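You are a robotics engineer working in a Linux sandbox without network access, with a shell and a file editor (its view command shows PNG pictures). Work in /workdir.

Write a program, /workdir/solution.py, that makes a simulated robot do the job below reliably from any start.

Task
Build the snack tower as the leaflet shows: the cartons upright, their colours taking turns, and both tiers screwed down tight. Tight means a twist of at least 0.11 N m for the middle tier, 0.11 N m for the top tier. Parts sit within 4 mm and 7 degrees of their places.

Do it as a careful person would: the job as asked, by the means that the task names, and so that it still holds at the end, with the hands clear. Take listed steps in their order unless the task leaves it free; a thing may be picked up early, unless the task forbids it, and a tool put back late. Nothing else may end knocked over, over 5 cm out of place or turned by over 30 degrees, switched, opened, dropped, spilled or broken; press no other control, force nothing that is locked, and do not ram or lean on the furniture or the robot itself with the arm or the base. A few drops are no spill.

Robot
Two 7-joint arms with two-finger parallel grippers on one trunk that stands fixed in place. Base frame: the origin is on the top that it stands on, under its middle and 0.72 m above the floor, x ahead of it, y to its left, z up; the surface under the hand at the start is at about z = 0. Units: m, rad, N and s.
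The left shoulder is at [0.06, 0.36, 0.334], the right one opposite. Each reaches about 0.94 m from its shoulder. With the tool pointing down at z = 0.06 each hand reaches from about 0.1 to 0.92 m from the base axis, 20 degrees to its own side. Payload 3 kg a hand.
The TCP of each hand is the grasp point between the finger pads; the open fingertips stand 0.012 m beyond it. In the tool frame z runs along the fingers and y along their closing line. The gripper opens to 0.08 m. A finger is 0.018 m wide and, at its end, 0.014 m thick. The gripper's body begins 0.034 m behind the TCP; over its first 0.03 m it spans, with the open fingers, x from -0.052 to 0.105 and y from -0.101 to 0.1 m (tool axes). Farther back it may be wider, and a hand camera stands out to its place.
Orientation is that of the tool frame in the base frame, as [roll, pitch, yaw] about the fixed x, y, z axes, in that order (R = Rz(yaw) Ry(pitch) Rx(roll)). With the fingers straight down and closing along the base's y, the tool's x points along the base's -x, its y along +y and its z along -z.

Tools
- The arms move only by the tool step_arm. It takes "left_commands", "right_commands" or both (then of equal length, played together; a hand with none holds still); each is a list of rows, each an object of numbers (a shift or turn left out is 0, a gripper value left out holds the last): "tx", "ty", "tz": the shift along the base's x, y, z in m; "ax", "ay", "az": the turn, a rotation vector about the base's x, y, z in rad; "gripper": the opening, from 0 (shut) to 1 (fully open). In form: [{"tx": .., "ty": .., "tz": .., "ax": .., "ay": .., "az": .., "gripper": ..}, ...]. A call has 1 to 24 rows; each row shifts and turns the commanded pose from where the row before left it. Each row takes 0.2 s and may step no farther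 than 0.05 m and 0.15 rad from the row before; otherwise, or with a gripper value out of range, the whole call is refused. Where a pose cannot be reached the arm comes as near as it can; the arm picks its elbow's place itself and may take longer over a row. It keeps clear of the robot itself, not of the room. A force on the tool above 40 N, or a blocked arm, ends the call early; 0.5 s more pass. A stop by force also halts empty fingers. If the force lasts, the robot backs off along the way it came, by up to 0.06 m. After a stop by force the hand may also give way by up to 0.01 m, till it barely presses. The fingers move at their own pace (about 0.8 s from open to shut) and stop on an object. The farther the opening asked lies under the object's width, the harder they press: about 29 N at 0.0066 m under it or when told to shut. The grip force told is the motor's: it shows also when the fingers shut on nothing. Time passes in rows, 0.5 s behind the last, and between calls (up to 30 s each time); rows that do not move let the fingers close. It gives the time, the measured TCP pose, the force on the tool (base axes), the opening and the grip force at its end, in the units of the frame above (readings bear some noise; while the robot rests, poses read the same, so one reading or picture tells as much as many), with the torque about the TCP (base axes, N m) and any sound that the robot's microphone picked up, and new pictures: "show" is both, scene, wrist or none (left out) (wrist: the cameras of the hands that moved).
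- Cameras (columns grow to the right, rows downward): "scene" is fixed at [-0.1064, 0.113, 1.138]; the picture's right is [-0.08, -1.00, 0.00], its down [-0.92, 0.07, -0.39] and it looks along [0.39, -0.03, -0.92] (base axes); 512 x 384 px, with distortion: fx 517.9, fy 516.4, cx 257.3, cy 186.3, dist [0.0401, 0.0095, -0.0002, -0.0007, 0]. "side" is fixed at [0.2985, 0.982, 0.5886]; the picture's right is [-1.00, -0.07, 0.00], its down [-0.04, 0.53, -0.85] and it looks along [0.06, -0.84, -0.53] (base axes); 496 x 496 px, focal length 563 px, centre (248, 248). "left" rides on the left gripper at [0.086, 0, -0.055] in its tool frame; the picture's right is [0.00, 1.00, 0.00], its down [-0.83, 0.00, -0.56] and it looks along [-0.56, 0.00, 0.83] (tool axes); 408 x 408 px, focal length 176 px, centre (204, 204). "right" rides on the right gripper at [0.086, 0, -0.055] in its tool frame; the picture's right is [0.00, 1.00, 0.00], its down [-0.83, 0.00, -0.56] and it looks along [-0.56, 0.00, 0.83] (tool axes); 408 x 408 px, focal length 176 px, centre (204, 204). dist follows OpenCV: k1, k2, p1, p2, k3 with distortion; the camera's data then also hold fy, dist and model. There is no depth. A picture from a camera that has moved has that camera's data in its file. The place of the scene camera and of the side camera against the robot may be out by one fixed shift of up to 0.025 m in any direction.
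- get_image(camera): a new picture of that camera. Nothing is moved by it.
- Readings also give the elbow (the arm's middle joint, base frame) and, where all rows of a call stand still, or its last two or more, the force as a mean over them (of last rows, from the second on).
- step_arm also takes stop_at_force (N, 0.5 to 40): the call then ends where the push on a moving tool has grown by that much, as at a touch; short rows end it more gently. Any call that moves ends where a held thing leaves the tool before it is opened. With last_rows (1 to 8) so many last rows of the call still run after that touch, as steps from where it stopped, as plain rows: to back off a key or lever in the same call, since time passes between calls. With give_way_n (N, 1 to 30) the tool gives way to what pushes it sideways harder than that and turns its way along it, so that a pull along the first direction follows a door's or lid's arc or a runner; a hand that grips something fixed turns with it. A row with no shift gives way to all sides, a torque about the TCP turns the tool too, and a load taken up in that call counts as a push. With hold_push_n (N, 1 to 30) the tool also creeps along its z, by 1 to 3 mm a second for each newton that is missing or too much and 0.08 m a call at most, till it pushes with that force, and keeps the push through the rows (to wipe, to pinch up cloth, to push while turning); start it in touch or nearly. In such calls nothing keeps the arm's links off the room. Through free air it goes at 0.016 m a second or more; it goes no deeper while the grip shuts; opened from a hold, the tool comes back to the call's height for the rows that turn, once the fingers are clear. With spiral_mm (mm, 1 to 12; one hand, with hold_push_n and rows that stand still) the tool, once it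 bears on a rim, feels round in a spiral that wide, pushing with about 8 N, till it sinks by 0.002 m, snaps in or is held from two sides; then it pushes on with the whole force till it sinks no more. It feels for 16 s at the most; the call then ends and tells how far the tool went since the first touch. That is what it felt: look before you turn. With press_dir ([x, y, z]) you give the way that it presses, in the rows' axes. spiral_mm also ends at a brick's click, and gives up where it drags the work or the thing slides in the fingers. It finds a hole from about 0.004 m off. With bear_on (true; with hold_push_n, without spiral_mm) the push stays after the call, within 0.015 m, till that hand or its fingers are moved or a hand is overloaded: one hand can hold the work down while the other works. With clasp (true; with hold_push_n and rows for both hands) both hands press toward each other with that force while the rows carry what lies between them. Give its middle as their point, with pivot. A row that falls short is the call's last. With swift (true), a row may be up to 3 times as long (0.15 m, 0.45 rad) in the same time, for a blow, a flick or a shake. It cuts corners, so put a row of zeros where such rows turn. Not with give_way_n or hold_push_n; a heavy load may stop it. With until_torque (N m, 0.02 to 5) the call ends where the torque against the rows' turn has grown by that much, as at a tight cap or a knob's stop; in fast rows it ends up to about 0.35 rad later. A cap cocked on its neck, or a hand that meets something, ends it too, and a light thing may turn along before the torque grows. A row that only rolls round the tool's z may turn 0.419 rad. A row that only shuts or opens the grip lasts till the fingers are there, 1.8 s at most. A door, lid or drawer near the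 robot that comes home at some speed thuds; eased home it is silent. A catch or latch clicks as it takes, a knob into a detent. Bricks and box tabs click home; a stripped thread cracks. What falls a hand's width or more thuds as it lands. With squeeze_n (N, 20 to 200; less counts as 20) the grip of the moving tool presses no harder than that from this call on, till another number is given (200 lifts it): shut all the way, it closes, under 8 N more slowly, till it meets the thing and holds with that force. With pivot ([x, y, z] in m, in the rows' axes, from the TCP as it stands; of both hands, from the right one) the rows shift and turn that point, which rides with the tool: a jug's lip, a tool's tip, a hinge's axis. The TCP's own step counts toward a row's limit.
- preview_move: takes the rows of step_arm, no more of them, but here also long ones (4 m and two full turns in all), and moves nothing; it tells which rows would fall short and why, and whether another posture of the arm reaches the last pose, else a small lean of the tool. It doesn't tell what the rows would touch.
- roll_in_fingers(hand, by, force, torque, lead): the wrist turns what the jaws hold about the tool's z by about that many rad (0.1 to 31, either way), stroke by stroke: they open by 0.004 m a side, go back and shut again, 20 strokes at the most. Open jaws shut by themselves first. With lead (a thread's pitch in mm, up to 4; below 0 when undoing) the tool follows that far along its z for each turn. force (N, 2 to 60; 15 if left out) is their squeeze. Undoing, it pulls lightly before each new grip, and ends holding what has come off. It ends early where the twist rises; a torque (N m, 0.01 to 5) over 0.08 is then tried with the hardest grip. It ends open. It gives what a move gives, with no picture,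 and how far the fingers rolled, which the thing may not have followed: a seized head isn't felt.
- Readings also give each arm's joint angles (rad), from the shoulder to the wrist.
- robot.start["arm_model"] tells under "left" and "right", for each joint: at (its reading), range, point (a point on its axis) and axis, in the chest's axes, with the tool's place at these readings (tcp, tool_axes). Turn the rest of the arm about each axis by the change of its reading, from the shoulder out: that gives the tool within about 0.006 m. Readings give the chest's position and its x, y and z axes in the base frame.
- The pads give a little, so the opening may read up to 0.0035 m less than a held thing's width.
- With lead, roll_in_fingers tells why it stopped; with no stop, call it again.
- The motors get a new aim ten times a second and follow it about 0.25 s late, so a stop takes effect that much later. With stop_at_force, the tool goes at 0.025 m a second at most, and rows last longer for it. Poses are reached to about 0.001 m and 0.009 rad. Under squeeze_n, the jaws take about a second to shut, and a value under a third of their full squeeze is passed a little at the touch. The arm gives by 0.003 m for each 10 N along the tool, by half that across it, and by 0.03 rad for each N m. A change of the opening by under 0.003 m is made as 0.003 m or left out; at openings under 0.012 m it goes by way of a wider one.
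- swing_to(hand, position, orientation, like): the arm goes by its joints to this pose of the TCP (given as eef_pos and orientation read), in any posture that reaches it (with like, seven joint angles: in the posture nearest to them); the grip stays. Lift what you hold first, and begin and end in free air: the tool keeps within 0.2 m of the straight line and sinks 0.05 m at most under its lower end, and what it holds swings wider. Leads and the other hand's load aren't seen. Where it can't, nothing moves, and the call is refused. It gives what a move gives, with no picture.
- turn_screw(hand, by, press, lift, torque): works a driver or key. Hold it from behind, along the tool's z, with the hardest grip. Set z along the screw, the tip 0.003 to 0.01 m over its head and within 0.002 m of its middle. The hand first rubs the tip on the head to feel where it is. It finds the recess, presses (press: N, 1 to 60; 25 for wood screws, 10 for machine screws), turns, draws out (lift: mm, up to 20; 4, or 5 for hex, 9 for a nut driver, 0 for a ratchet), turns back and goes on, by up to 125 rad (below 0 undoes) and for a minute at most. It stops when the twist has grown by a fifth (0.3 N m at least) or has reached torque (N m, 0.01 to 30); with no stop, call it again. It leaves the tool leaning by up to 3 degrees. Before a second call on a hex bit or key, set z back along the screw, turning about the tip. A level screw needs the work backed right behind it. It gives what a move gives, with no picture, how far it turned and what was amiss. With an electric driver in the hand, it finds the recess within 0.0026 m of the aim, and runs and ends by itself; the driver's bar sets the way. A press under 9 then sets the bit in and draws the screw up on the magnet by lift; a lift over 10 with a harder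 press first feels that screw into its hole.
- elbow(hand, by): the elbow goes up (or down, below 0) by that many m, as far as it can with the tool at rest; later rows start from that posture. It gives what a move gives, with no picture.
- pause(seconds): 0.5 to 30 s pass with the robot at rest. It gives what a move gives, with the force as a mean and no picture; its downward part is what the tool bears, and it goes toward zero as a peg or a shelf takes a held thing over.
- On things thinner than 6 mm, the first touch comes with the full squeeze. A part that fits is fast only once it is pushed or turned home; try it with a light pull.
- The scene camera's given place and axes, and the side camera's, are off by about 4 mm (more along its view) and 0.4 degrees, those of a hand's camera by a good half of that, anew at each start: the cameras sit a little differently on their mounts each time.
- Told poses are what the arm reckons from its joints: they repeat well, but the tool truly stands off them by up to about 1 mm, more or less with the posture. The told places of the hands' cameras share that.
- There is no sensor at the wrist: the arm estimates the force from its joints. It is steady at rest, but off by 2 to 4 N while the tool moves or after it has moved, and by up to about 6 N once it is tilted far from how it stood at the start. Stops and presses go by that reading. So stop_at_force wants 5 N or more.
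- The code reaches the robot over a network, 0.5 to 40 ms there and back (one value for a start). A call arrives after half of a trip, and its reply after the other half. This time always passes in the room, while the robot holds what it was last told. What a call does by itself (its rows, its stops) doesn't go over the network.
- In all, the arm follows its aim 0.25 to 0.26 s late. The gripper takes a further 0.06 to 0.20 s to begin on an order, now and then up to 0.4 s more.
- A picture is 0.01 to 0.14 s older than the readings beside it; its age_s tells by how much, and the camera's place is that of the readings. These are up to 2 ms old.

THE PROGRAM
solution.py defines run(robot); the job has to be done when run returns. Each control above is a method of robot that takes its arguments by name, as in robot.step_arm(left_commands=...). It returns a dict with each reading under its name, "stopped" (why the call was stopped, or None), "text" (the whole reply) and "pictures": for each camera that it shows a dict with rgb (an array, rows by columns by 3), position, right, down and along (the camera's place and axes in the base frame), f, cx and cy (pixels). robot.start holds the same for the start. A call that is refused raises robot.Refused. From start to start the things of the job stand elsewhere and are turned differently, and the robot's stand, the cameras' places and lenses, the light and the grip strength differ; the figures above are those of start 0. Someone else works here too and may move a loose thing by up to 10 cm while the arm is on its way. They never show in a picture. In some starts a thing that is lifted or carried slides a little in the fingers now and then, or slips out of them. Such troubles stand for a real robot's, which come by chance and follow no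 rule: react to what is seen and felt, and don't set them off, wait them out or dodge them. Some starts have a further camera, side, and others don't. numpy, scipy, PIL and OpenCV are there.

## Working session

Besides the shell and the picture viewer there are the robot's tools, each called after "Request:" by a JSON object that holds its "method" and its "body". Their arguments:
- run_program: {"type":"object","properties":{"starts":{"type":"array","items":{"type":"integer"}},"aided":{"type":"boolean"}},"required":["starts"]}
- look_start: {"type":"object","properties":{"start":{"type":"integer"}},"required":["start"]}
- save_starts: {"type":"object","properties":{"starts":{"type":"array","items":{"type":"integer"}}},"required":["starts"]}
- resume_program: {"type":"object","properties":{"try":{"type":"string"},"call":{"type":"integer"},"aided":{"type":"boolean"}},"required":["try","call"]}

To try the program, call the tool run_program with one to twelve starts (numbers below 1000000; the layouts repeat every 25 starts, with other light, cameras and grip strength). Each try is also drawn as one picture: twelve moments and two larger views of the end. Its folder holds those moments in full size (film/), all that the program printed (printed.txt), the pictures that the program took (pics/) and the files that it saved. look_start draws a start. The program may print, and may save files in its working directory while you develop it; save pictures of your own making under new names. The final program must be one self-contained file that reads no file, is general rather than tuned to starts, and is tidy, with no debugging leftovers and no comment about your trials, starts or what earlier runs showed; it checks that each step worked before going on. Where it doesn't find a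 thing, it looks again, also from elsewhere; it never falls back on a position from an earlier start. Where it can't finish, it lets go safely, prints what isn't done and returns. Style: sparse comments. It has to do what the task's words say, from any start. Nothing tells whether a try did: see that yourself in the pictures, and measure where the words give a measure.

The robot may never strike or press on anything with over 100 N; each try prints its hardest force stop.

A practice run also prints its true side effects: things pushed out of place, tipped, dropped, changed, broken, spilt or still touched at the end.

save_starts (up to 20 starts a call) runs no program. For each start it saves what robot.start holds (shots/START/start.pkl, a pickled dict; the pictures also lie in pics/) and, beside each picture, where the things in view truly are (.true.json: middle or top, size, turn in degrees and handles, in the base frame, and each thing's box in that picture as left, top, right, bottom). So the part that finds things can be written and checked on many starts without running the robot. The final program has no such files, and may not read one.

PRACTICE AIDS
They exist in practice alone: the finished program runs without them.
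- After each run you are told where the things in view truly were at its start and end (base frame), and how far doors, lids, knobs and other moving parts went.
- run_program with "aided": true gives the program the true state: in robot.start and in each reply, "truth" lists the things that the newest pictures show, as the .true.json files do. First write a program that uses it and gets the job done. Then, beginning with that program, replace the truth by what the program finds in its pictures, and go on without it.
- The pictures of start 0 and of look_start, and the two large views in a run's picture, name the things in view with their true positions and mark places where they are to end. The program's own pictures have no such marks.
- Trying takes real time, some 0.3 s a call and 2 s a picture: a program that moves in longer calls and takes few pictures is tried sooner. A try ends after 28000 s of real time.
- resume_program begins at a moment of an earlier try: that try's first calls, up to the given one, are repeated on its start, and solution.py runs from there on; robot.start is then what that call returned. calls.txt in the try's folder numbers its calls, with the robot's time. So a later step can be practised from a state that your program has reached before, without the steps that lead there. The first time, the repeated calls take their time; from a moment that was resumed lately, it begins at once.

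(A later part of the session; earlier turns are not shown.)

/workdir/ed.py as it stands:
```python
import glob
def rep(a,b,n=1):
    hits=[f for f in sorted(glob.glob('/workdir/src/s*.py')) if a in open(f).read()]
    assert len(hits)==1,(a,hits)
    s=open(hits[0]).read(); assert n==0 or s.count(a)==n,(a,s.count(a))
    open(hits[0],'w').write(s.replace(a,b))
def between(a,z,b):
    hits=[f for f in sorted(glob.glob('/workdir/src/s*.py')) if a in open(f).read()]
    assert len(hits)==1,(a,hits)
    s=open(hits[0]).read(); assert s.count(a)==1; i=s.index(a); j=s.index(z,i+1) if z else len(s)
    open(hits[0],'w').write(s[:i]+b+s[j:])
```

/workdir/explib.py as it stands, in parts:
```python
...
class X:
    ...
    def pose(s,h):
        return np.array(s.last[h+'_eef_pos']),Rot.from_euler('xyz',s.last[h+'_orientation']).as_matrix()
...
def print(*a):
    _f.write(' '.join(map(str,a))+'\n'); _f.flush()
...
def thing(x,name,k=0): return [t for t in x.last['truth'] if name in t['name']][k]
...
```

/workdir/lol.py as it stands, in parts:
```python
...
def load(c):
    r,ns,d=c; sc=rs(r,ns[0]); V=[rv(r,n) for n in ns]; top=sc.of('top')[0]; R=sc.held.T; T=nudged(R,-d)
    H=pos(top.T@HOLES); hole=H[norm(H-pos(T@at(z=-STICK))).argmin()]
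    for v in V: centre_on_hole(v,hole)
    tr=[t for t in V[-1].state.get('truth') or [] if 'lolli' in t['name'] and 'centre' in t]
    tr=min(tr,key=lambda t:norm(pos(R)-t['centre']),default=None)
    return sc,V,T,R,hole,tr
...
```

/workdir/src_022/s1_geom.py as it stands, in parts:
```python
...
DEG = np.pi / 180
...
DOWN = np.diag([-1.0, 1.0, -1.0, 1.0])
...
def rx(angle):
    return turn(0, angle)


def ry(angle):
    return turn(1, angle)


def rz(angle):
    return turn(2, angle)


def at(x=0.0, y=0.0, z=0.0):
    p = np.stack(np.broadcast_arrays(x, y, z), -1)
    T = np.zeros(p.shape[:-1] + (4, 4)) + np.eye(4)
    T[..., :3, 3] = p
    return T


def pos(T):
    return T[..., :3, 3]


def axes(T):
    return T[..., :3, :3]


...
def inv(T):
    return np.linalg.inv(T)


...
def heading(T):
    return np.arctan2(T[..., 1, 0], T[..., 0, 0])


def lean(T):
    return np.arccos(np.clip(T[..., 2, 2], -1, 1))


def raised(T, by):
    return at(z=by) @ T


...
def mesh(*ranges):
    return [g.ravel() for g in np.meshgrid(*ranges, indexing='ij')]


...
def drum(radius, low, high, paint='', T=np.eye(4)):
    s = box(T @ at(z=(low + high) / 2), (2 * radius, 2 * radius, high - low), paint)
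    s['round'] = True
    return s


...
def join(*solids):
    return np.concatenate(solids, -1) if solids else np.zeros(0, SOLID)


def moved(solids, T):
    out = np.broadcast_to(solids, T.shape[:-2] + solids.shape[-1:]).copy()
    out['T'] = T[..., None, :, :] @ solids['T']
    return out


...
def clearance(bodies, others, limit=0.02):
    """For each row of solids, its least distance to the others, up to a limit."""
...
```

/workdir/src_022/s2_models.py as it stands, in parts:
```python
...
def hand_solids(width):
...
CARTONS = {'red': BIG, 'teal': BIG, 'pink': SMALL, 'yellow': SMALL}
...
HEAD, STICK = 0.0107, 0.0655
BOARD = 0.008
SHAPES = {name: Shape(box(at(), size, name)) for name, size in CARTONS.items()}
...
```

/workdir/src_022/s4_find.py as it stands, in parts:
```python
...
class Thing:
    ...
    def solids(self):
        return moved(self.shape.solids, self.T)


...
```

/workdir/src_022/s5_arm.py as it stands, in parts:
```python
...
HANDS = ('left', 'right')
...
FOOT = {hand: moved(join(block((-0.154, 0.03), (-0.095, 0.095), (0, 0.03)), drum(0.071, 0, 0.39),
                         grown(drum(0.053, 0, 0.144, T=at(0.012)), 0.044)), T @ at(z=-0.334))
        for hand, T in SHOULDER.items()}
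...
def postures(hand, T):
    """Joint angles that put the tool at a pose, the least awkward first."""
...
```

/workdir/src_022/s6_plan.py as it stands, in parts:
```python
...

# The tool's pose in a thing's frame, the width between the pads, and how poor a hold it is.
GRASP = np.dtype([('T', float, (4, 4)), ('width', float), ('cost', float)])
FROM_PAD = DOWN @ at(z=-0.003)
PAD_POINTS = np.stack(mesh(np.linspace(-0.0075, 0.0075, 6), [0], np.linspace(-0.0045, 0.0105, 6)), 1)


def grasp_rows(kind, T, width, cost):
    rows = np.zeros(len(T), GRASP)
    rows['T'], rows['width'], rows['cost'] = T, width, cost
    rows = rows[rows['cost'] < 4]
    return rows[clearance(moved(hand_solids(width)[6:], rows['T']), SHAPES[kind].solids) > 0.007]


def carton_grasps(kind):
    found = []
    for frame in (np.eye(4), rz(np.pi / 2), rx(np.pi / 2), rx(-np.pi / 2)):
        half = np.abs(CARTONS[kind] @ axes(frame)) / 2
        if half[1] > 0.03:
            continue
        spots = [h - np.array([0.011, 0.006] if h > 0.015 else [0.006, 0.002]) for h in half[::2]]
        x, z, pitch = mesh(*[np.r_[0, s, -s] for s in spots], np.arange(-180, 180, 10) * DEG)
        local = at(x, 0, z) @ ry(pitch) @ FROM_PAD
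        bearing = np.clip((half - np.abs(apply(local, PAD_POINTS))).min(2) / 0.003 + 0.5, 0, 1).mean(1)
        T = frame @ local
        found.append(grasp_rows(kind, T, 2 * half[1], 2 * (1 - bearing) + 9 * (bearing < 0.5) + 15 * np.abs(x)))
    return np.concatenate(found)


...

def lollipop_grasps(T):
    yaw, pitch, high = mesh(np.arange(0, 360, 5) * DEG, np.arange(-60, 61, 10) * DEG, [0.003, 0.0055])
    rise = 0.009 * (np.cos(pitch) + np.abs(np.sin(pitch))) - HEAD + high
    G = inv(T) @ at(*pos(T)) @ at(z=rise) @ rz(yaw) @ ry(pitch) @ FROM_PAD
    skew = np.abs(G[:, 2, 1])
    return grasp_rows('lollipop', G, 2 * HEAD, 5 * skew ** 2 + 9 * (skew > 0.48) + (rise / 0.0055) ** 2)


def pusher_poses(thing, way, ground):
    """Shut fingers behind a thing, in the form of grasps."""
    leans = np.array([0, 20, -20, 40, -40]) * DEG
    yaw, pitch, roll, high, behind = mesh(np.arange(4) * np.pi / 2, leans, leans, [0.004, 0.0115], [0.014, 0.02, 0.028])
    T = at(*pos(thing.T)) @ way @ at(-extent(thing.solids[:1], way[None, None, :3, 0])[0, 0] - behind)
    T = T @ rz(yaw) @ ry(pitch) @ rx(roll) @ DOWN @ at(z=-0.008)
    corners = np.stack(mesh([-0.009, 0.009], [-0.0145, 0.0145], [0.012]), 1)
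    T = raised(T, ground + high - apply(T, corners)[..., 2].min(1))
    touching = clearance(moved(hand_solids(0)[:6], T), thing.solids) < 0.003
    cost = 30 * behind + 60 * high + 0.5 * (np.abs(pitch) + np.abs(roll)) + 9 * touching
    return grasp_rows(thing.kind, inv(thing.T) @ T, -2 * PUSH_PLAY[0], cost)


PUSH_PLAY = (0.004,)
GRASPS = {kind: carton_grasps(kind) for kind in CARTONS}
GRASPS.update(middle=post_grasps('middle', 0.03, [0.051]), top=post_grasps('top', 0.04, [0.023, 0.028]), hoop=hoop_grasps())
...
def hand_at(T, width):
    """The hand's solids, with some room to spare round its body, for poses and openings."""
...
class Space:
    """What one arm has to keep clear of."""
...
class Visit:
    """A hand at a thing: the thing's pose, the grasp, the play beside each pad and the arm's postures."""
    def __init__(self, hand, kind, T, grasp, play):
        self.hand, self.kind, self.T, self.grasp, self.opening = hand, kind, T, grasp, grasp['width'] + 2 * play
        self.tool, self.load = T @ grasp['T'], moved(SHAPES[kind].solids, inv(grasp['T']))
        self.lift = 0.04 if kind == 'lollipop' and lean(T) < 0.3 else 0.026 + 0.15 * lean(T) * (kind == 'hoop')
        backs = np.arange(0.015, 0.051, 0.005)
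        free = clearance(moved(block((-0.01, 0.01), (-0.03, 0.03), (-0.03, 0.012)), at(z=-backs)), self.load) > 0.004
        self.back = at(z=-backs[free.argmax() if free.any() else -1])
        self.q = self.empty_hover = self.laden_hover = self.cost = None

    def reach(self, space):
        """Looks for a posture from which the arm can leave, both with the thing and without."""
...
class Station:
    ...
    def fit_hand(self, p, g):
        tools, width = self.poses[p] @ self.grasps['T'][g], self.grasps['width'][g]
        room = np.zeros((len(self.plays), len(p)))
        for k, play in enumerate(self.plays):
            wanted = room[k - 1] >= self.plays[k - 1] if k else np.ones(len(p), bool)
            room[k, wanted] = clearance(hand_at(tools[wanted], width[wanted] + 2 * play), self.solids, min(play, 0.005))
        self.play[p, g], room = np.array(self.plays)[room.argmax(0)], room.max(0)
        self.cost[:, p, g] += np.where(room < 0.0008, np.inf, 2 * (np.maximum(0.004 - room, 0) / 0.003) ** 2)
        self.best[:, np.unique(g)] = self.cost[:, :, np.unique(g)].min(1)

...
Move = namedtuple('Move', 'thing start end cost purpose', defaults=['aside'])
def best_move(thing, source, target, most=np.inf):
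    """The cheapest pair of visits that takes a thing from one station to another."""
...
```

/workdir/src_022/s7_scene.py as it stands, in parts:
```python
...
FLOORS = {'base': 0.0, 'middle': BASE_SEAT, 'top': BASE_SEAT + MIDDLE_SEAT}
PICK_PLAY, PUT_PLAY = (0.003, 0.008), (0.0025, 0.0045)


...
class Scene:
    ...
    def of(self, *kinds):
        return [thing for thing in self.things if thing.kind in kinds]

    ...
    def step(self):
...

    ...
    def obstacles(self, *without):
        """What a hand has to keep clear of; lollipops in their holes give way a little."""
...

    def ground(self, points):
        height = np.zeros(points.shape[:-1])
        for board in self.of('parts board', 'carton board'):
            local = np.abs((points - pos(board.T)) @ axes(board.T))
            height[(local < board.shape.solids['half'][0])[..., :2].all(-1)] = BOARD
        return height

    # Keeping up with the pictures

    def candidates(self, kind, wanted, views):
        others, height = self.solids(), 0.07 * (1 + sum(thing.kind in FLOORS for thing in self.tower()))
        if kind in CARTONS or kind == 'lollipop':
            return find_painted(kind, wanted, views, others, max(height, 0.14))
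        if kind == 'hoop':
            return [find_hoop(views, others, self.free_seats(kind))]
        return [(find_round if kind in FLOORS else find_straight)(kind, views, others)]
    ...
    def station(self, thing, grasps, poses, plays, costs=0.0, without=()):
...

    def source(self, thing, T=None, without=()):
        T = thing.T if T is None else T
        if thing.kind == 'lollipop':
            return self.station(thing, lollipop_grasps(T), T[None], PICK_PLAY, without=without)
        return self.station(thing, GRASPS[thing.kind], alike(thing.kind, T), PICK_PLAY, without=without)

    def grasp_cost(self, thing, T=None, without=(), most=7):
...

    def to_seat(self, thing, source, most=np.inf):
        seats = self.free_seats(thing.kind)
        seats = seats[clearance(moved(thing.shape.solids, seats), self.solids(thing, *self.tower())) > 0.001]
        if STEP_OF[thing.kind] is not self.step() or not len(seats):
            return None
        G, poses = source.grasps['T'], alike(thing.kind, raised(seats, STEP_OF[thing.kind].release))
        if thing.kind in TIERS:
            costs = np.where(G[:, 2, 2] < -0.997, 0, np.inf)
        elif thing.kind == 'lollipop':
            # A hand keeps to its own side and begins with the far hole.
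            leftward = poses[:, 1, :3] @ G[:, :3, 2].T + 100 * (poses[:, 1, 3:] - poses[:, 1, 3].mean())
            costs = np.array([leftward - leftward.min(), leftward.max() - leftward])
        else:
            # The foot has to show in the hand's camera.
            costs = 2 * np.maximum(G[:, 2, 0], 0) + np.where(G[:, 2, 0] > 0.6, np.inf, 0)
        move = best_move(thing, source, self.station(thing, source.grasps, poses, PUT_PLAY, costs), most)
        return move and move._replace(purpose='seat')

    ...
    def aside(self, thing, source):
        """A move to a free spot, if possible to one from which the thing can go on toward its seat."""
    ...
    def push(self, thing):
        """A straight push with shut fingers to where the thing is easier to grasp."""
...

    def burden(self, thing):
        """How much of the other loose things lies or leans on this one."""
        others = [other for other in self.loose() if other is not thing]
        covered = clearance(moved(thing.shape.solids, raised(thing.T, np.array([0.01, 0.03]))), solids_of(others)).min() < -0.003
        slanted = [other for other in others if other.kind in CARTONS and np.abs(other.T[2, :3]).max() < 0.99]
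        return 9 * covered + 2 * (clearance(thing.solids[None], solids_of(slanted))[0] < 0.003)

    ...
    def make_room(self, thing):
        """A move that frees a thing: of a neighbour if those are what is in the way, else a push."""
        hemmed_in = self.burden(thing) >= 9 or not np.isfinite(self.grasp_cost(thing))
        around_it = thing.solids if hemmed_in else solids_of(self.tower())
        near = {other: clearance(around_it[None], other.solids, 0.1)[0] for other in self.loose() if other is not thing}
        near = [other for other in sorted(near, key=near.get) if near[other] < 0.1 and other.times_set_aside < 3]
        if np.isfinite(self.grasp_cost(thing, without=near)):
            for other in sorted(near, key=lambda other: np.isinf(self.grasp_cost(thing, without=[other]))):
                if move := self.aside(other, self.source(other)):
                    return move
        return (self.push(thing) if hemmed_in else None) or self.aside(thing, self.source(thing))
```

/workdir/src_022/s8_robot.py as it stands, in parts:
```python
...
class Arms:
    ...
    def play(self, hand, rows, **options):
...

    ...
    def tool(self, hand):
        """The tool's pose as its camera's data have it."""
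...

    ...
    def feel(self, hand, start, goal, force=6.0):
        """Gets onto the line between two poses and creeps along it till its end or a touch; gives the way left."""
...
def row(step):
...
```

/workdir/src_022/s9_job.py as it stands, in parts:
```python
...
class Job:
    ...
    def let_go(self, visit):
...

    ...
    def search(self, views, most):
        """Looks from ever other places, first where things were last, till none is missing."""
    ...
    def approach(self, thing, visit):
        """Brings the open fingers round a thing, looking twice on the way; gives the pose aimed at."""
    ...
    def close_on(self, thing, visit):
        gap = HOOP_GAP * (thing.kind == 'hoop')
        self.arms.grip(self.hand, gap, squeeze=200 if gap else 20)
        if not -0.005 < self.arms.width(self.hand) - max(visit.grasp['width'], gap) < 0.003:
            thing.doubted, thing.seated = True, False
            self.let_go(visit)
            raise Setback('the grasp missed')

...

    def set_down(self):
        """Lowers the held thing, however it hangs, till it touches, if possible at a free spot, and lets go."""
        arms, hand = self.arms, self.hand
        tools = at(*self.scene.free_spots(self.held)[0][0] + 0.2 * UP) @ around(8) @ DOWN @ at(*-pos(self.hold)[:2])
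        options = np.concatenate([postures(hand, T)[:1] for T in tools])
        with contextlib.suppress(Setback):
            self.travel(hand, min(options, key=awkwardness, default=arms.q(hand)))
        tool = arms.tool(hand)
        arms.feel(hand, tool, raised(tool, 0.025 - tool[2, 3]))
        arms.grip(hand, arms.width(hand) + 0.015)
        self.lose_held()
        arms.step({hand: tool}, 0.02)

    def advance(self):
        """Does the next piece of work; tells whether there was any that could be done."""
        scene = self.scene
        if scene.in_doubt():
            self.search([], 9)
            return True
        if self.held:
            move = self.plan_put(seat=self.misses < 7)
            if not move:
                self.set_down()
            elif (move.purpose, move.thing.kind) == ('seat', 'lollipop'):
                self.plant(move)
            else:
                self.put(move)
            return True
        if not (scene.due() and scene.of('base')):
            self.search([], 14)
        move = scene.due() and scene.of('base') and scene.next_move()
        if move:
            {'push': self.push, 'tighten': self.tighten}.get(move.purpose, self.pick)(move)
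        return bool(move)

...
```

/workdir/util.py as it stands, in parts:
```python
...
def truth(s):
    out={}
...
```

```bash
cd /workdir && export OMP_NUM_THREADS=1 && cat > t3.py <<'E'
from dev import *
import re
P=pickle.load(open('runs/024_start6/probe.pkl','rb')); R=[]
for hand,az,yaw,tilt,z,q,text in P:
    m=re.search(r'\(row (\d+): (.*?); short by ([\d.]+) m and ([\d.]+)',text)
    if not m: continue
    k=int(m[1]); D=.26-.009*(k-1)
    T=at(.06,-.36,z)@rz(az)@at(D+.0045)@ry(tilt)@rz(yaw)@DOWN
    H=moved(hand_solids(0),T); real=moved(drum(.071,0,.39),at(.06,-.36))
    c=[clearance(H[None,s],real,.2)[0] for s in (slice(0,6),slice(6,7),slice(7,9),slice(9,11))]
    R.append((hand=='left',z,az,yaw,tilt,D+.0045,float(m[3]),clearance(hand_at(T[None],[0.]),FOOT['right'],.2)[0],*c))
R=np.array(R); R=R[np.lexsort((R[:,4],R[:,1],R[:,0]))]; pickle.dump(R,open('probeR.pkl','wb'))
np.set_printoptions(precision=3)
print('left z az yaw tilt D short | FOOT fingers body cam wrist')
for r in R[(R[:,1]<.03)][::2]: print('%d %.2f %4.0f %4.0f %3.0f %.3f %.3f |'%(r[0],r[1],r[2]/DEG,r[3]/DEG,r[4]/DEG,r[5],r[6]),(r[7:]*1000).round().astype(int))
for l in (0,1):
  for z in (.02,.05,.1,.16):
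    s=R[(R[:,0]==l)&(R[:,1]==z)]; print(l,z,len(s),np.percentile(s[:,7],[0,10,50,90,100]),s[:,5].min())
E
python t3.py
```

```text
left z az yaw tilt D short | FOOT fingers body cam wrist
0 0.02  -42  181  46 0.094 0.011 | [-22   8  32  19  52]
0 0.02   31  -76  46 0.139 0.009 | [-19  48  20  86  79]
0 0.02   37   35  47 0.112 0.008 | [-7 21 36 18 72]
0 0.02   30   19  47 0.130 0.004 | [-19  41  65  21  91]
0 0.02   12  104  48 0.139 0.006 | [-18  48  23  88  83]
0 0.02    8  -21  48 0.121 0.010 | [-9 32 55 14 83]
0 0.02   51  271  49 0.139 0.007 | [-11  49  26  91  87]
0 0.02  -47  155  49 0.094 0.010 | [-22   5  29  22  58]
0 0.02  -47  -56  50 0.112 0.005 | [-6 20 11 48 68]
0 0.02  -16  124  51 0.112 0.007 | [-10  20  13  53  71]
0 0.02   41   75  51 0.130 0.011 | [-18  39  19  81  81]
0 0.02    2  132  51 0.112 0.005 | [-10  21  26  50  78]
0 0.02   -1   -3  52 0.121 0.007 | [-11  34  63  20  89]
0 0.02  -38  261  52 0.121 0.011 | [-25  31  12  75  76]
0 0.02  -57    2  52 0.112 0.007 | [-13  25  54  12  81]
0 0.02  -13  129  53 0.112 0.003 | [-10  21  24  53  80]
0 0.02  -42  142  53 0.103 0.004 | [-15  12  32  39  73]
0 0.02  -27   86  54 0.121 0.009 | [-23  31  16  77  82]
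0 0.02   -2   77  54 0.130 0.003 | [-16  39  25  84  90]
0 0.02    9   92  54 0.130 0.005 | [-14  40  27  86  93]
0 0.02  -48  -44  55 0.103 0.006 | [-14  12  28  35  77]
0 0.02   38  -87  56 0.130 0.005 | [-9 40 29 87 96]
0 0.02  -15   64  57 0.112 0.010 | [-10  21  18  62  81]
0 0.02   48   58  57 0.112 0.008 | [-6 21 21 58 85]
0 0.02  -14  249  58 0.112 0.010 | [-11  21  16  67  81]
0 0.02  -23  277  58 0.112 0.011 | [-10  22  15  71  84]
0 0.02  -57   36  59 0.103 0.005 | [-13  13  40  31  83]
0 0.02    8  265  60 0.121 0.003 | [-14  32  27  81  96]
0 0.02  -38  -83  60 0.112 0.007 | [-8 23 18 72 87]
0 0.02  -42  158  60 0.094 0.010 | [-22   6  38  35  76]
0 0.02  -16   49  61 0.103 0.011 | [-19  13  31  47  85]
0 0.02   55   45  62 0.112 0.008 | [-10  22  44  53  96]
0 0.02   17  -26  62 0.103 0.010 | [-17  15  48  27  88]
0 0.02   14   54  63 0.112 0.007 | [-9 22 36 62 98]
0 0.02  -21   94  63 0.112 0.003 | [-10  23  25  74  96]
0 0.02   25   -2  65 0.103 0.003 | [-15  17  53  28  91]
0 0.02  -12  -66  65 0.112 0.004 | [-10  22  29  72 100]
0 0.02    1  268  65 0.103 0.011 | [-20  15  20  67  92]
0 0.02  -13  -83  66 0.103 0.010 | [-19  14  20  67  92]
0 0.02  -31  246  67 0.103 0.010 | [-17  14  23  65  95]
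1 0.02   72  109   1 0.202 0.006 | [ -5 102  29 103  35]
1 0.02   25  128   3 0.175 0.009 | [-18  77  23  63  26]
1 0.02   78  -83   6 0.202 0.003 | [  1 105  31 116  45]
1 0.02   19  -69   7 0.193 0.006 | [-16  96  25  92  38]
1 0.02   59  -45   9 0.157 0.009 | [-17  63  22  25  31]
1 0.02   32  -49  12 0.157 0.010 | [-22  64  19  34  32]
1 0.02   75  255  22 0.175 0.009 | [-10  84  20  99  54]
1 0.02   76  251  26 0.166 0.010 | [-12  74  17  91  54]
1 0.02   68  272  29 0.166 0.010 | [-11  76  22 102  65]
1 0.02   54  203  32 0.130 0.003 | [ 0 41 49 36 63]
1 0.02   46  117  34 0.157 0.005 | [-14  65  25  84  69]
1 0.02   41  197  35 0.121 0.008 | [-6 33 48 31 61]
1 0.02   22   24  42 0.130 0.009 | [-9 40 57 15 82]
1 0.02   40  -41  49 0.112 0.007 | [-7 21 32 29 76]
1 0.02   26  -76  55 0.130 0.003 | [-12  40  27  85  93]
1 0.02   26  -26  59 0.112 0.003 | [-8 23 54 30 93]
1 0.02   43   22  63 0.112 0.003 | [-4 24 59 35 98]
0 0.02 80 [-0.028 -0.022 -0.014 -0.008 -0.005] 0.09350000000000003
0 0.05 20 [-0.022 -0.017 -0.006 -0.001  0.   ] 0.10250000000000004
0 0.1 12 [-0.009 -0.009 -0.008 -0.003 -0.001] 0.11150000000000002
0 0.16 18 [-0.014 -0.013 -0.008 -0.005 -0.002] 0.10250000000000004
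1 0.02 34 [-0.022 -0.018 -0.011 -0.004  0.001] 0.11150000000000002
1 0.05 8 [-0.013 -0.013 -0.01  -0.004 -0.   ] 0.12050000000000002
1 0.1 10 [-0.022 -0.021 -0.006 -0.002  0.002] 0.12050000000000002
1 0.16 8 [-0.009 -0.008  0.     0.013  0.016] 0.11150000000000002
```

```bash
cd /workdir && export OMP_NUM_THREADS=1 && cat > t4.py <<'E'
from dev import *
from util import truth
import collections
print(collections.Counter(t['name'] for s in range(25) for t in truth(s)))
for s in range(25):
    W=[Thing(k,T) for k,T in pickle.load(open(f'worlds/{s}.pkl','rb'))]
    H=[t for t in W if t.kind=='holder'][0]; B=[t for t in W if t.kind=='parts board'][0]
    o=[]
    for t in W:
        if t.kind=='lollipop':
            a,b=pos(inv(H.T)@t.T)*1000,pos(inv(H.T)@t.T@at(z=-STICK))*1000
            if abs(a[0])<45 and abs(a[1])<85: o.append('(g %.0f y %.0f tip %.0f %.0f)'%(a[0]-12*np.sign(a[0]),a[1],b[0]-12*np.sign(a[0]),b[1]))
    print(s,(pos(inv(B.T)@H.T)*1000).round(0)[:2],round(heading(inv(B.T)@H.T)/DEG,1),*o)
E
python t4.py
```

```text
Counter({'red biscuit carton': 75, 'teal biscuit carton': 75, 'orange lollipop': 75, 'pink sweet carton': 50, 'yellow sweet carton': 50, 'gold tower base': 25, 'purple ribbon hoop': 25, 'middle tier': 25})
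0 [-110.  -87.] 0.1 (g 17 y -52 tip 26 -115)
1 [-110.  -87.] -0.2 (g -22 y 3 tip -79 -21) (g 23 y -13 tip 10 51)
2 [-109.  -87.] -0.2
3 [-111.  -87.] -0.2 (g -0 y 82 tip -48 40) (g 18 y 30 tip 23 95) (g -23 y -42 tip -12 22)
4 [-109.  -87.] 0.1 (g 29 y 47 tip 17 -16) (g -19 y -8 tip -5 -71)
5 [-111.  -88.] -0.1 (g -18 y -15 tip -71 -48)
6 [-111.  -90.] 0.2
7 [-112.  -87.] -0.2 (g -3 y -37 tip -0 29)
8 [-111.  -88.] -0.2 (g -19 y 45 tip -10 109)
9 [-110.  -87.] -0.1 (g -19 y 9 tip -40 -50)
10 [-112.  -88.] -0.1
11 [-112.  -87.] 0.2 (g -22 y 17 tip -39 76) (g 14 y -10 tip 6 55)
12 [-111.  -87.] 0.0 (g 16 y 38 tip 16 -27)
13 [-111.  -87.] -0.1 (g 32 y -37 tip 42 27)
14 [-112.  -87.] -0.5
15 [-110.  -87.] 0.1 (g -14 y -4 tip -5 60)
16 [-111.  -87.] -0.1 (g -26 y -32 tip -34 30) (g -25 y 59 tip -52 2)
17 [-112.  -88.] -0.2 (g 16 y 10 tip 22 -54) (g -14 y -72 tip -52 -121)
18 [-113.  -87.] -0.4 (g -17 y -44 tip -47 11)
19 [-111.  -87.] -0.3
20 [-111.  -87.] -0.4
21 [-111.  -87.] -0.4 (g 20 y 7 tip 21 -58) (g 19 y 43 tip 16 108)
22 [-110.  -88.] 0.2
23 [-110.  -88.] 0.1 (g -12 y -71 tip 52 -85) (g -20 y -12 tip -65 31)
24 [-113.  -87.] 0.0 (g 23 y -8 tip 11 56) (g -16 y 67 tip -12 3)
```

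```bash
cd /workdir && export OMP_NUM_THREADS=1
python - <<'E'
from ed import *
rep("GRASP = np.dtype([('T', float, (4, 4)), ('width', float), ('cost', float)])","GRASP = np.dtype([('T', float, (4, 4)), ('width', float), ('spare', float), ('cost', float)])")
rep("# The tool's pose in a thing's frame, the width between the pads, and how poor a hold it is.","# The tool's pose in a thing's frame, the width it holds, how much more it needs to get there, and how poor a hold it is.")
between("def grasp_rows(","def carton_grasps",'''def grasp_rows(kind, T, width, cost, spare=0.0):
    rows = np.zeros(len(T), GRASP)
    rows['T'], rows['width'], rows['spare'], rows['cost'] = T, width, spare, cost
    rows = rows[rows['cost'] < 4]
    return rows[clearance(moved(hand_solids(width)[6:], rows['T']), SHAPES[kind].solids) > 0.007]


''')
between("def lollipop_grasps(","def pusher_poses",'''def lollipop_grasps(T):
    yaw, pitch, high = mesh(np.arange(0, 360, 6) * DEG, np.arange(-60, 61, 10) * DEG, [0.003, 0.0055])
    rise = 0.009 * (np.cos(pitch) + np.abs(np.sin(pitch))) - HEAD + high
    G = inv(T) @ at(*pos(T)) @ at(z=rise) @ rz(yaw) @ ry(pitch) @ FROM_PAD
    skew = np.arcsin(np.minimum(np.abs(G[:, 2, 1]), 0.99))
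    neck = np.maximum((0.009 * np.sin(skew) + 0.004) / np.cos(skew) - HEAD, 0)
    return grasp_rows('lollipop', G, 2 * HEAD, 4.5 * np.sin(skew) ** 2 + 9 * (skew > 0.96) + (rise / 0.0055) ** 2, 2 * neck)


def roller_poses(T, way, ground):
    """Shut fingertips on top of a lollipop's head, with their face or lowest edge trailing along a way."""
    yaw, tilt = mesh(np.arange(4) * np.pi / 2, np.arange(-45, 46, 15) * DEG)
    across = np.where(np.cos(2 * yaw) > 0, 0.012, 0.009)
    top = at(*pos(T)[:2], max(T[2, 3], ground + HEAD) + HEAD + 0.001)
    tools = top @ way @ rx(tilt) @ at(across - 0.019, across * np.sign(tilt)) @ rz(yaw) @ DOWN @ at(z=-0.012)
    return grasp_rows('lollipop', inv(T) @ tools, 0, 100 * across * (1 + np.abs(tilt)), -2 * PUSH_PLAY[0])


''')
rep("return grasp_rows(thing.kind, inv(thing.T) @ T, -2 * PUSH_PLAY[0], cost)","return grasp_rows(thing.kind, inv(thing.T) @ T, 0, cost, -2 * PUSH_PLAY[0])")
rep('''PUSH_PLAY = (0.004,)
GRASPS''','GRASPS')
rep("FROM_PAD = DOWN @ at(z=-0.003)\n","FROM_PAD = DOWN @ at(z=-0.003)\nPICK_PLAY, PUT_PLAY, PUSH_PLAY = (0.003, 0.008), (0.0025, 0.0045), (0.004,)\n")
rep("PICK_PLAY, PUT_PLAY = (0.003, 0.008), (0.0025, 0.0045)\n","")
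rep('''        self.hand, self.kind, self.T, self.grasp, self.opening = hand, kind, T, grasp, grasp['width'] + 2 * play
''','''        self.hand, self.kind, self.T, self.grasp = hand, kind, T, grasp
        self.opening = grasp['width'] + grasp['spare'] + 2 * play
''')
rep("tools, width = self.poses[p] @ self.grasps['T'][g], self.grasps['width'][g]","tools, width = self.poses[p] @ self.grasps['T'][g], self.grasps['width'][g] + self.grasps['spare'][g]")
rep("T=at(0.012)), 0.044)","T=at(0.003)), 0.044)")
rep('''    def burden(self, thing):''','''    def roll(self, lollipop):
        """A stroke over the head that rolls it round the stick's end, toward where it is easier to grasp."""
        T, best = lollipop.T, Move(lollipop, None, None, np.inf)
        end = at(*pos(T @ at(z=-STICK)))
        for sense in (1, -1):
            way = rz(np.arctan2(T[1, 2], T[0, 2]) + sense * 96 * DEG)
            poses, gain = end @ rz(sense * 0.11 * np.arange(1, 15)) @ inv(end) @ T, np.inf
            room = clearance(moved(lollipop.shape.solids[:1], raised(poses, 0.003)), self.obstacles(lollipop))
            for k, rolled in enumerate(poses[np.minimum.accumulate(room) > -0.001][1::2]):
                lying = raised(rolled, self.ground(pos(rolled)[None])[0] + HEAD - rolled[2, 3])
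                gain = min(gain, 1.5 * k + self.grasp_cost(lollipop, lying, most=min(7, gain - 1.5 * k)))
            rollers = roller_poses(T, way, self.ground(pos(T)[None])[0])
            ends = [self.station(lollipop, rollers, at(*stroke * way[:3, 0])[None] @ T, PUSH_PLAY) for stroke in (0, 0.032)]
            if move := best_move(lollipop, *ends, best.cost - gain if np.isfinite(gain) else 0):
                best = move._replace(cost=move.cost + gain, purpose='roll')
        return best if best.start else None

    def burden(self, thing):''')
rep('''        return (self.push(thing) if hemmed_in else None) or self.aside(thing, self.source(thing))''','''        move = hemmed_in and (thing.kind == 'lollipop' and self.roll(thing) or self.push(thing))
        return move or self.aside(thing, self.source(thing))''')
rep('''    def set_down(self):''','''    def roll(self, move):
        T, way = self.approach(move.thing, move.start), pos(move.end.T - move.start.T)
        self.arms.feel(self.hand, T, raised(T, -0.006))
        self.arms.play(self.hand, [{'tz': -0.0015}] + [row(way / 12)] * 12, stop_at_force=20)
        move.thing.T, move.thing.doubted = at(*way / 2) @ move.thing.T, True
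        self.arms.step({self.hand: raised(self.arms.tool(self.hand), 0.006)}, 0.003)
        self.let_go(move.end)

    def set_down(self):''')
rep("{'push': self.push, 'tighten'","{'push': self.push, 'roll': self.roll, 'tighten'")
rep("max(visit.grasp['width'], gap) < 0.003:","max(visit.grasp['width'], gap) < 0.003 + visit.grasp['spare']:")
E
cat > t2.py <<'E'
from dev import *
for s in map(int,sys.argv[1:]):
    sc=Scene(); sc.things=[Thing(k,T) for k,T in pickle.load(open(f'worlds/{s}.pkl','rb')) if k not in CARTONS and k not in('hoop','middle','top')]; o=[]
    for t in sc.of('lollipop'):
        c=sc.grasp_cost(t)
        if np.isfinite(c): o.append('%.1f'%c); continue
        t0=time.time(); m=sc.roll(t)
        o.append(f'{pos(t.T).round(3)}'+(f'roll {m.cost:.1f} {m.start.hand[0]} t{180-lean(m.start.tool)/DEG:.0f} dx{(m.end.T-m.start.T)[0,3]*1000:.0f} {time.time()-t0:.1f}s' if m else 'NONE'))
    print(s,' | '.join(o),flush=True)
E
python t2.py $(seq 0 12) > o1 & python t2.py $(seq 13 24) > o2; wait; cat o1 o2
```

```text
0 0.2 | [ 0.185 -0.313  0.011]NONE | [ 0.321 -0.341  0.019]roll 4.0 l t0 dx32 0.2s
1 2.3 | [ 0.315 -0.515  0.018]roll 2.3 r t15 dx32 0.2s | 1.8
2 0.7 | [ 0.145 -0.522  0.006]NONE | 2.0
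3 3.1 | [ 0.326 -0.308  0.018]roll 2.9 l t0 dx32 0.2s | [ 0.265 -0.383  0.018]roll 6.5 l t0 dx-31 0.2s
4 0.5 | 2.9 | [ 0.275 -0.33   0.02 ]roll 6.4 l t0 dx-31 0.2s
5 5.1 | 1.2 | 2.7
6 [ 0.174 -0.419  0.01 ]NONE | 1.8 | 0.2
7 2.8 | 1.9 | 0.5
8 [ 0.275 -0.354  0.02 ]roll 6.3 l t0 dx-31 0.2s | 0.8 | 4.9
9 3.2 | 0.2 | [ 0.31  -0.376  0.021]roll 6.9 l t0 dx-31 0.2s
10 0.4 | 6.5 | 0.2
11 5.5 | 0.5 | [ 0.294 -0.398  0.016]roll 4.7 l t15 dx31 0.2s
12 [ 0.168 -0.314  0.014]NONE | 2.0 | [ 0.296 -0.25   0.018]roll 3.5 l t0 dx32 0.2s
13 5.9 | 1.4 | 2.4
14 0.1 | 4.1 | 0.3
15 [ 0.235 -0.294  0.018]roll 4.9 l t30 dx-31 0.2s | 0.5 | [ 0.172 -0.335  0.011]NONE
16 4.8 | [ 0.228 -0.42   0.017]NONE | 2.9
17 1.1 | [ 0.288 -0.374  0.02 ]roll 5.1 l t0 dx32 0.2s | 2.0
18 0.5 | 5.0 | 0.7
19 0.2 | [ 0.22  -0.317  0.011]NONE | 0.7
20 [ 0.214 -0.289  0.011]NONE | 1.2 | 1.4
21 [ 0.166 -0.425  0.011]NONE | [ 0.313 -0.343  0.018]roll 3.4 l t0 dx32 0.2s | [ 0.308 -0.308  0.017]roll 3.2 l t0 dx31 0.2s
22 0.7 | 1.8 | 3.3
23 1.5 | 0.4 | 2.3
24 [ 0.216 -0.43   0.01 ]NONE | [ 0.303 -0.395  0.019]roll 3.4 l t15 dx30 0.2s | 3.8
```

```bash
cd /workdir && export OMP_NUM_THREADS=1 && python - <<'E'
from ed import *
between("def lollipop_grasps(","def roller_poses",'''def lollipop_grasps(T):
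    """By the head or by the stick; fingers that come askew open wider and turn it as they shut."""
    def from_above(spot, lowest):
        yaw, pitch, low = mesh(np.arange(0, 360, 6) * DEG, np.arange(-60, 61, 10) * DEG, lowest)
        rise = 0.009 * (np.cos(pitch) + np.abs(np.sin(pitch))) + low
        G = inv(T) @ at(*spot) @ at(z=rise) @ rz(yaw) @ ry(pitch) @ FROM_PAD
        return G, np.arcsin(np.minimum(np.abs(G[:, 2, 1]), 0.99)), rise

    G, skew, rise = from_above(pos(T), np.array([0.003, 0.0055, 0.0092]) - HEAD)
    neck = np.maximum((0.009 * np.sin(skew) + 0.004) / np.cos(skew) - HEAD, 0)
    costs = 3 * np.sin(skew) ** 2 + (rise / 0.0055) ** 2 + 9 * (skew > 0.96) + 9 * (rise > 0.0077)
    found = [grasp_rows('lollipop', G, 2 * HEAD, costs, 2 * neck)]
    for along, low in ((0.034, -0.0037), (0.046, -0.0025)):
        G, skew, _ = from_above(pos(T @ at(z=-along)), [low])
        found.append(grasp_rows('lollipop', G, 0.0036, 30 * along + skew ** 2 + 9 * (skew > 1.1), 0.02 * np.tan(skew)))
    return np.concatenate(found)


''')
rep('''            costs = np.array([leftward - leftward.min(), leftward.max() - leftward])''','''            unsure = (source.grasps['spare'] > 0.001) | (source.grasps['width'] < HEAD)
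            costs = np.where(unsure, np.inf, [leftward - leftward.min(), leftward.max() - leftward])''')
E
cat > t2.py <<'E'
from dev import *
def world(s):
    sc=Scene(); sc.things=[Thing(k,T) for k,T in pickle.load(open(f'worlds/{s}.pkl','rb')) if k not in CARTONS and k not in('hoop','middle','top')]
    for t in sc.of('lollipop'):
        z=sc.ground(pos(t.T)[None])[0]+HEAD
        if abs(z-t.T[2,3])<.006: t.T[2,3]=z
    return sc
if __name__=='__main__':
  for s in map(int,sys.argv[1:]):
    sc=world(s); o=[]
    for t in sc.of('lollipop'):
        c=sc.grasp_cost(t,most=12)
        if np.isfinite(c):
            src=sc.source(t); m=best_move(t,src,src); o.append('%.1f'%c+(c>4)*f"({m.start.hand[0]} w{m.start.grasp['width']*1000:.0f}+{m.start.grasp['spare']*1000:.0f} t{180-lean(m.start.tool)/DEG:.0f})"); continue
        t0=time.time(); m=sc.roll(t)
        o.append(f'{pos(t.T).round(3)}'+(f'roll {m.cost:.1f} {m.start.hand[0]} t{180-lean(m.start.tool)/DEG:.0f} dx{(m.end.T-m.start.T)[0,3]*1000:.0f} {time.time()-t0:.1f}s' if m else 'NONE'))
    print(s,' | '.join(o),flush=True)
E
python t2.py $(seq 0 12) > o1 & python t2.py $(seq 13 24) > o2; wait; cat o1 o2
```

```text
Traceback (most recent call last):
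  File "/workdir/t2.py", line 14, in <module>
    src=sc.source(t); m=best_move(t,src,src); o.append('%.1f'%c+(c>4)*f"({m.start.hand[0]} w{m.start.grasp['width']*1000:.0f}+{m.start.grasp['spare']*1000:.0f} t{180-lean(m.start.tool)/DEG:.0f})"); continue
                                                                ~~~~~^~~~~~~~~~~~~~~~~~~~~~~~~~~~~~~~~~~~~~~~~~~~~~~~~~~~~~~~~~~~~~~~~~~~~~~~~~~~~~~~~~~~~~~~~~~~~~~~~~~~~~~~~~~~~~~~~~~~~~~~~~~~~~
TypeError: can't multiply sequence by non-int of type 'numpy.bool'
Traceback (most recent call last):
  File "/workdir/t2.py", line 14, in <module>
    src=sc.source(t); m=best_move(t,src,src); o.append('%.1f'%c+(c>4)*f"({m.start.hand[0]} w{m.start.grasp['width']*1000:.0f}+{m.start.grasp['spare']*1000:.0f} t{180-lean(m.start.tool)/DEG:.0f})"); continue
                                                                ~~~~~^~~~~~~~~~~~~~~~~~~~~~~~~~~~~~~~~~~~~~~~~~~~~~~~~~~~~~~~~~~~~~~~~~~~~~~~~~~~~~~~~~~~~~~~~~~~~~~~~~~~~~~~~~~~~~~~~~~~~~~~~~~~~~
TypeError: can't multiply sequence by non-int of type 'numpy.bool'
```

```bash
cd /workdir && export OMP_NUM_THREADS=1 && sed -i 's/+(c>4)\*/+int(c>4)*/' t2.py; python t2.py $(seq 0 12) > o1 & python t2.py $(seq 13 24) > o2; wait; cat o1 o2
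```

```text
0 0.1 | 2.2 | 2.1
1 1.6 | [ 0.315 -0.515  0.019]roll 2.3 r t15 dx32 0.4s | 1.9
2 0.7 | 2.9 | 2.1
3 2.2 | 1.9 | [ 0.265 -0.383  0.019]roll 6.1 l t0 dx-31 0.4s
4 0.5 | 2.3 | [ 0.275 -0.33   0.019]roll 6.3 l t0 dx-31 0.4s
5 3.3 | 0.7 | 2.5
6 2.9 | 0.4 | 0.2
7 2.7 | 2.2 | 0.5
8 3.9 | 0.7 | 1.7
9 3.2 | 0.6 | [ 0.31  -0.376  0.019]roll 7.3 l t15 dx-31 0.5s
10 0.2 | 3.3 | 0.2
11 5.0(l w21+14 t0) | 0.5 | [ 0.294 -0.398  0.019]roll 4.7 l t15 dx31 0.5s
12 3.0 | 1.8 | [ 0.296 -0.25   0.019]roll 3.3 l t0 dx32 0.3s
13 4.1(l w4+39 t20) | 1.4 | 2.2
14 0.2 | 3.5 | 0.3
15 [ 0.235 -0.294  0.019]roll 4.4 l t30 dx-31 0.4s | 0.5 | [ 0.172 -0.335  0.011]NONE
16 3.9 | 6.8(r w21+18 t10) | 2.2
17 1.1 | [ 0.288 -0.374  0.019]roll 5.1 l t0 dx32 0.4s | 2.7
18 0.5 | 3.8 | 0.9
19 0.1 | 3.7 | 0.7
20 6.2(l w21+7 t0) | 0.8 | 1.3
21 [ 0.166 -0.425  0.011]NONE | [ 0.313 -0.343  0.019]roll 3.4 l t0 dx32 0.3s | 1.7
22 0.7 | 1.6 | 2.6
23 1.3 | 0.3 | 1.8
24 [ 0.216 -0.43   0.011]NONE | [ 0.303 -0.395  0.019]roll 3.3 l t15 dx30 0.4s | 3.1
```

```bash
cd /workdir && export OMP_NUM_THREADS=1 && cat > t3.py <<'E'
from t2 import *
for s,k in ((15,2),(21,0),(24,0),(20,0)):
    sc=world(s); t=sc.of('lollipop')[k]; G=lollipop_grasps(t.T); tools=t.T@G['T']; H=hand_at(tools,G['width']+G['spare']+.006)
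    a=clearance(H,FOOT['right']); b=clearance(H,sc.obstacles(t)); ok=(a>.0008)&(b>.0008)
    print(s,pos(t.T),pos(t.T@at(z=-STICK)),len(G),(a>.0008).sum(),(b>.0008).sum(),ok.sum(),'best foot',a[b>.0008].max(),'best obst',b[a>.0008].max(initial=-1))
    r=[]
    for g in np.flatnonzero(ok)[:40]:
        for h in HANDS:
            v=Visit(h,'lollipop',t.T,G[g],.003); sp=Space(h,sc.obstacles(t)); r.append((h[0],len(postures(h,v.tool))>0,v.reach(sp),v.q is not None))
    import collections; print(collections.Counter(r))
E
python t3.py
```

```text
15 [ 0.1725 -0.3348  0.0107] [ 0.1855 -0.3979 -0.0007] 1946 20 884 0 best foot -0.004662449061967335 best obst -0.009774039738304992
Counter()
21 [ 0.166  -0.425   0.0107] [ 0.1789 -0.3615  0.0008] 1966 24 1160 0 best foot -0.0025121142110298977 best obst -0.005353878106031815
Counter()
24 [ 0.2161 -0.4303  0.0107] [ 0.2324 -0.3669  0.01  ] 1893 369 36 3 best foot 0.013955570650817317 best obst 0.001585998402871499
Counter({('l', False, False, False): 3, ('r', True, False, True): 3})
20 [ 0.2138 -0.2888  0.0107] [ 0.2163 -0.3535  0.0011] 1962 327 120 5 best foot 0.012119804111500182 best obst 0.0016642827074222159
Counter({('r', True, False, True): 5, ('l', True, False, True): 3, ('l', True, True, True): 2})
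```

```bash
cd /workdir && export OMP_NUM_THREADS=1 && python - <<'E'
from ed import *
rep("def lollipop_grasps(T):","def lollipop_grasps(T, ground):")
rep('''        G, skew, _ = from_above(pos(T @ at(z=-along)), [low])
''','''        spot = pos(T @ at(z=-along))
        G, skew, _ = from_above(spot, [max(low, ground(spot) + 0.0018 - spot[2])])
''')
rep("lollipop_grasps(T), T[None]","lollipop_grasps(T, self.ground), T[None]")
between("    def ground(self, points):","    # Keeping up",'''    def ground(self, points):
        height = np.zeros(points.shape[:-1])
        for board in self.of('parts board', 'carton board'):
            local = np.abs((points - pos(board.T)) @ axes(board.T))
            height = np.maximum(height, BOARD * (local < board.shape.solids['half'][0])[..., :2].all(-1))
        return height

''')
import re,glob
for f in glob.glob('src/s*.py'):
    s=open(f).read(); s=re.sub(r'self\.ground\(pos\(([\w.]+)\)\[None\]\)\[0\]',r'self.ground(pos(\1))',s); open(f,'w').write(s)
between("def roller_poses(","def pusher_poses",'''def roller_poses(T, face):
    """Shut fingertips on a lollipop's head: their end or its edge lies in a plane, trailing along that one's x."""
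    yaw, tilt = mesh(np.arange(4) * np.pi / 2, np.arange(-45, 46, 15) * DEG)
    across = np.where(np.cos(2 * yaw) > 0, 0.012, 0.009)
    tips = at(*pos(T)) @ face @ at(z=HEAD + 0.0015) @ rx(tilt) @ at(across - 0.019, across * np.sign(tilt))
    return grasp_rows('lollipop', inv(T) @ tips @ rz(yaw) @ DOWN @ at(z=-0.012), 0, 100 * across + np.abs(tilt), -2 * PUSH_PLAY[0])


''')
between("    def roll(self, lollipop):","    def burden(",'''    def roll(self, lollipop):
        """A stroke over the head that rolls it round the stick's end, toward where it is easier to grasp."""
        T, best = lollipop.T, Move(lollipop, None, None, 30)
        end = at(*pos(T @ at(z=-STICK)))
        for sense in (1, -1):
            way = rz(np.arctan2(T[1, 2], T[0, 2]) + sense * 96 * DEG)
            poses, to_go = end @ rz(sense * 0.11 * np.arange(1, 15)) @ inv(end) @ T, np.inf
            room = clearance(moved(lollipop.shape.solids[:1], raised(poses, 0.003)), self.obstacles(lollipop))
            for k, rolled in enumerate(poses[np.minimum.accumulate(room) > -0.001][1::2]):
                lying = raised(rolled, self.ground(pos(rolled)) + HEAD - rolled[2, 3])
                to_go = min(to_go, 1.5 * k + self.grasp_cost(lollipop, lying, most=min(7, to_go - 1.5 * k)))
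            for slant in np.array([0, 15, -15, 30, -30, 45]) * DEG:
                rollers, extra = roller_poses(T, way @ ry(slant)), to_go + 4 * abs(slant)
                strokes = at(*pos(way @ ry(slant / 2) @ at([0, 0.03])).T)
                ends = [self.station(lollipop, rollers, stroke @ T[None], PUSH_PLAY) for stroke in strokes]
                if move := best_move(lollipop, *ends, best.cost - extra):
                    best = move._replace(cost=move.cost + extra, purpose='roll')
        return best if best.start else None

''')
E
python t2.py 1 3 4 9 11 12 > o1 & python t2.py 15 16 17 20 21 24 > o2; wait; cat o1 o2
```

```text
1 1.6 | [ 0.315 -0.515  0.019]roll 2.1 r t0 dx30 0.4s | 1.9
3 2.0 | 1.9 | [ 0.265 -0.383  0.019]roll 5.3 l t0 dx-29 0.4s
4 0.5 | 2.3 | [ 0.275 -0.33   0.019]roll 5.8 l t0 dx-29 0.4s
9 3.2 | 0.6 | [ 0.31  -0.376  0.019]roll 7.2 l t15 dx-29 0.5s
11 5.0(l w21+14 t0) | 0.5 | [ 0.294 -0.398  0.019]roll 4.6 l t15 dx29 0.4s
12 3.0 | 1.8 | [ 0.296 -0.25   0.019]roll 3.2 l t0 dx30 0.4s
15 [ 0.235 -0.294  0.019]roll 4.1 l t0 dx-29 0.4s | 0.5 | [ 0.172 -0.335  0.011]NONE
16 3.8 | 6.8(r w21+18 t10) | 2.2
17 1.1 | [ 0.288 -0.374  0.019]roll 5.0 l t0 dx30 0.4s | 2.7
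20 6.2(l w21+7 t0) | 0.8 | 1.3
21 [ 0.166 -0.425  0.011]NONE | [ 0.313 -0.343  0.019]roll 3.2 l t0 dx30 0.3s | 1.7
24 [ 0.216 -0.43   0.011]roll 8.4 r t21 dx-28 0.4s | [ 0.303 -0.395  0.019]roll 3.4 l t15 dx29 0.4s | 3.1
```

```bash
cd /workdir && export OMP_NUM_THREADS=1 && cat > t3.py <<'E'
from t2 import *
import collections
def rep(sc,t,T,G,play,name):
    tools=T@G['T']; H=hand_at(tools,G['width']+G['spare']+2*play)
    a=clearance(H,FOOT['right']); b=clearance(H,sc.obstacles(t)); ok=(a>.0008)&(b>.0008); r=[]
    for g in np.flatnonzero(ok)[:20]:
        for h in HANDS:
            v=Visit(h,'lollipop',T,G[g],play); sp=Space(h,sc.obstacles(t)); r.append(h[0]+'%d%d%d'%(len(postures(h,v.tool))>0,v.reach(sp),v.q is not None))
    g=np.where(b>.0008,a,-1).argmax()
    print(name,len(G),(a>.0008).sum(),(b>.0008).sum(),ok.sum(),'best foot %.4f'%a[g],'fingers %.4f'%clearance(H[g:g+1,:6],FOOT['right'])[0],'tilt %.0f'%(180-lean(tools[g])/DEG),G[g]['width'],G[g]['spare'].round(3),dict(collections.Counter(r)))
for s,k in ((15,2),(21,0)):
    sc=world(s); t=sc.of('lollipop')[k]; T=t.T; end=at(*pos(T@at(z=-STICK))); sense=-1 if s==15 else 1
    for a in (0,.22,.44,.66,.88,1.1):
        R=end@rz(sense*a)@inv(end)@T; rep(sc,t,R,lollipop_grasps(R,sc.ground),.003,f'{s} grasp {a} {pos(R).round(3)}')
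    way=rz(np.arctan2(T[1,2],T[0,2])+sense*96*DEG)
    for sl in (30,45,55): rep(sc,t,T,roller_poses(T,way@ry(sl*DEG)),.004,f'roll {sl}')
E
python t3.py
```

```text
15 grasp 0 [ 0.172 -0.335  0.011] 1966 20 1120 0 best foot -0.0041 fingers -0.0041 tilt 40 0.0036 0.014 {}
15 grasp 0.22 [ 0.187 -0.333  0.011] 1966 50 1086 0 best foot -0.0040 fingers -0.0037 tilt 30 0.0036 0.007 {}
15 grasp 0.44 [ 0.201 -0.335  0.011] 2018 155 383 0 best foot -0.0040 fingers -0.0021 tilt 10 0.0036 0.008 {}
15 grasp 0.66 [ 0.214 -0.34   0.011] 2022 209 316 2 best foot 0.0035 fingers 0.0200 tilt 20 0.0036 0.038 {'l111': 2, 'r100': 1, 'r101': 1}
15 grasp 0.88 [ 0.226 -0.348  0.011] 1966 303 351 10 best foot 0.0099 fingers 0.0200 tilt 20 0.0036 0.03 {'l111': 9, 'r100': 5, 'r101': 2, 'r111': 3, 'l101': 1}
15 grasp 1.1 [ 0.236 -0.358  0.011] 1966 400 355 20 best foot 0.0140 fingers 0.0200 tilt 20 0.0036 0.016 {'l111': 16, 'r100': 7, 'r101': 5, 'r111': 8, 'l100': 2, 'l000': 1, 'l101': 1}
roll 30 28 1 6 0 best foot -0.0049 fingers 0.0067 tilt 30 0.0 -0.008 {}
roll 45 28 7 0 0 best foot -0.0116 fingers 0.0117 tilt 60 0.0 -0.008 {}
roll 55 28 12 0 0 best foot 0.0050 fingers 0.0150 tilt 66 0.0 -0.008 {}
21 grasp 0 [ 0.166 -0.425  0.011] 1966 24 1160 0 best foot -0.0025 fingers 0.0079 tilt 30 0.0214 0.015 {}
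21 grasp 0.22 [ 0.18  -0.426  0.011] 1966 96 1116 8 best foot 0.0128 fingers 0.0200 tilt 30 0.0214 0.015 {'l000': 8, 'r000': 6, 'r100': 2}
21 grasp 0.44 [ 0.194 -0.424  0.011] 2018 181 1159 36 best foot 0.0200 fingers 0.0200 tilt 30 0.0214 0.0 {'l000': 20, 'r000': 10, 'r100': 10}
21 grasp 0.66 [ 0.208 -0.42   0.011] 1964 279 1143 80 best foot 0.0200 fingers 0.0200 tilt 30 0.0214 0.0 {'l000': 18, 'r000': 8, 'r100': 10, 'l100': 2, 'r101': 2}
21 grasp 0.88 [ 0.22  -0.412  0.011] 1960 355 1049 111 best foot 0.0200 fingers 0.0200 tilt 30 0.0214 0.0 {'l000': 18, 'r100': 11, 'r000': 7, 'l101': 2, 'r101': 2}
21 grasp 1.1 [ 0.23  -0.402  0.011] 1964 436 766 57 best foot 0.0200 fingers 0.0200 tilt 20 0.0214 0.0 {'l000': 8, 'r101': 5, 'l111': 10, 'r100': 5, 'l101': 1, 'r111': 10, 'l100': 1}
roll 30 28 3 5 0 best foot -0.0215 fingers 0.0114 tilt 33 0.0 -0.008 {}
roll 45 28 8 4 0 best foot -0.0088 fingers 0.0177 tilt 47 0.0 -0.008 {}
roll 55 28 17 2 2 best foot 0.0133 fingers 0.0200 tilt 56 0.0 -0.008 {'l000': 2, 'r111': 1, 'r101': 1}
```

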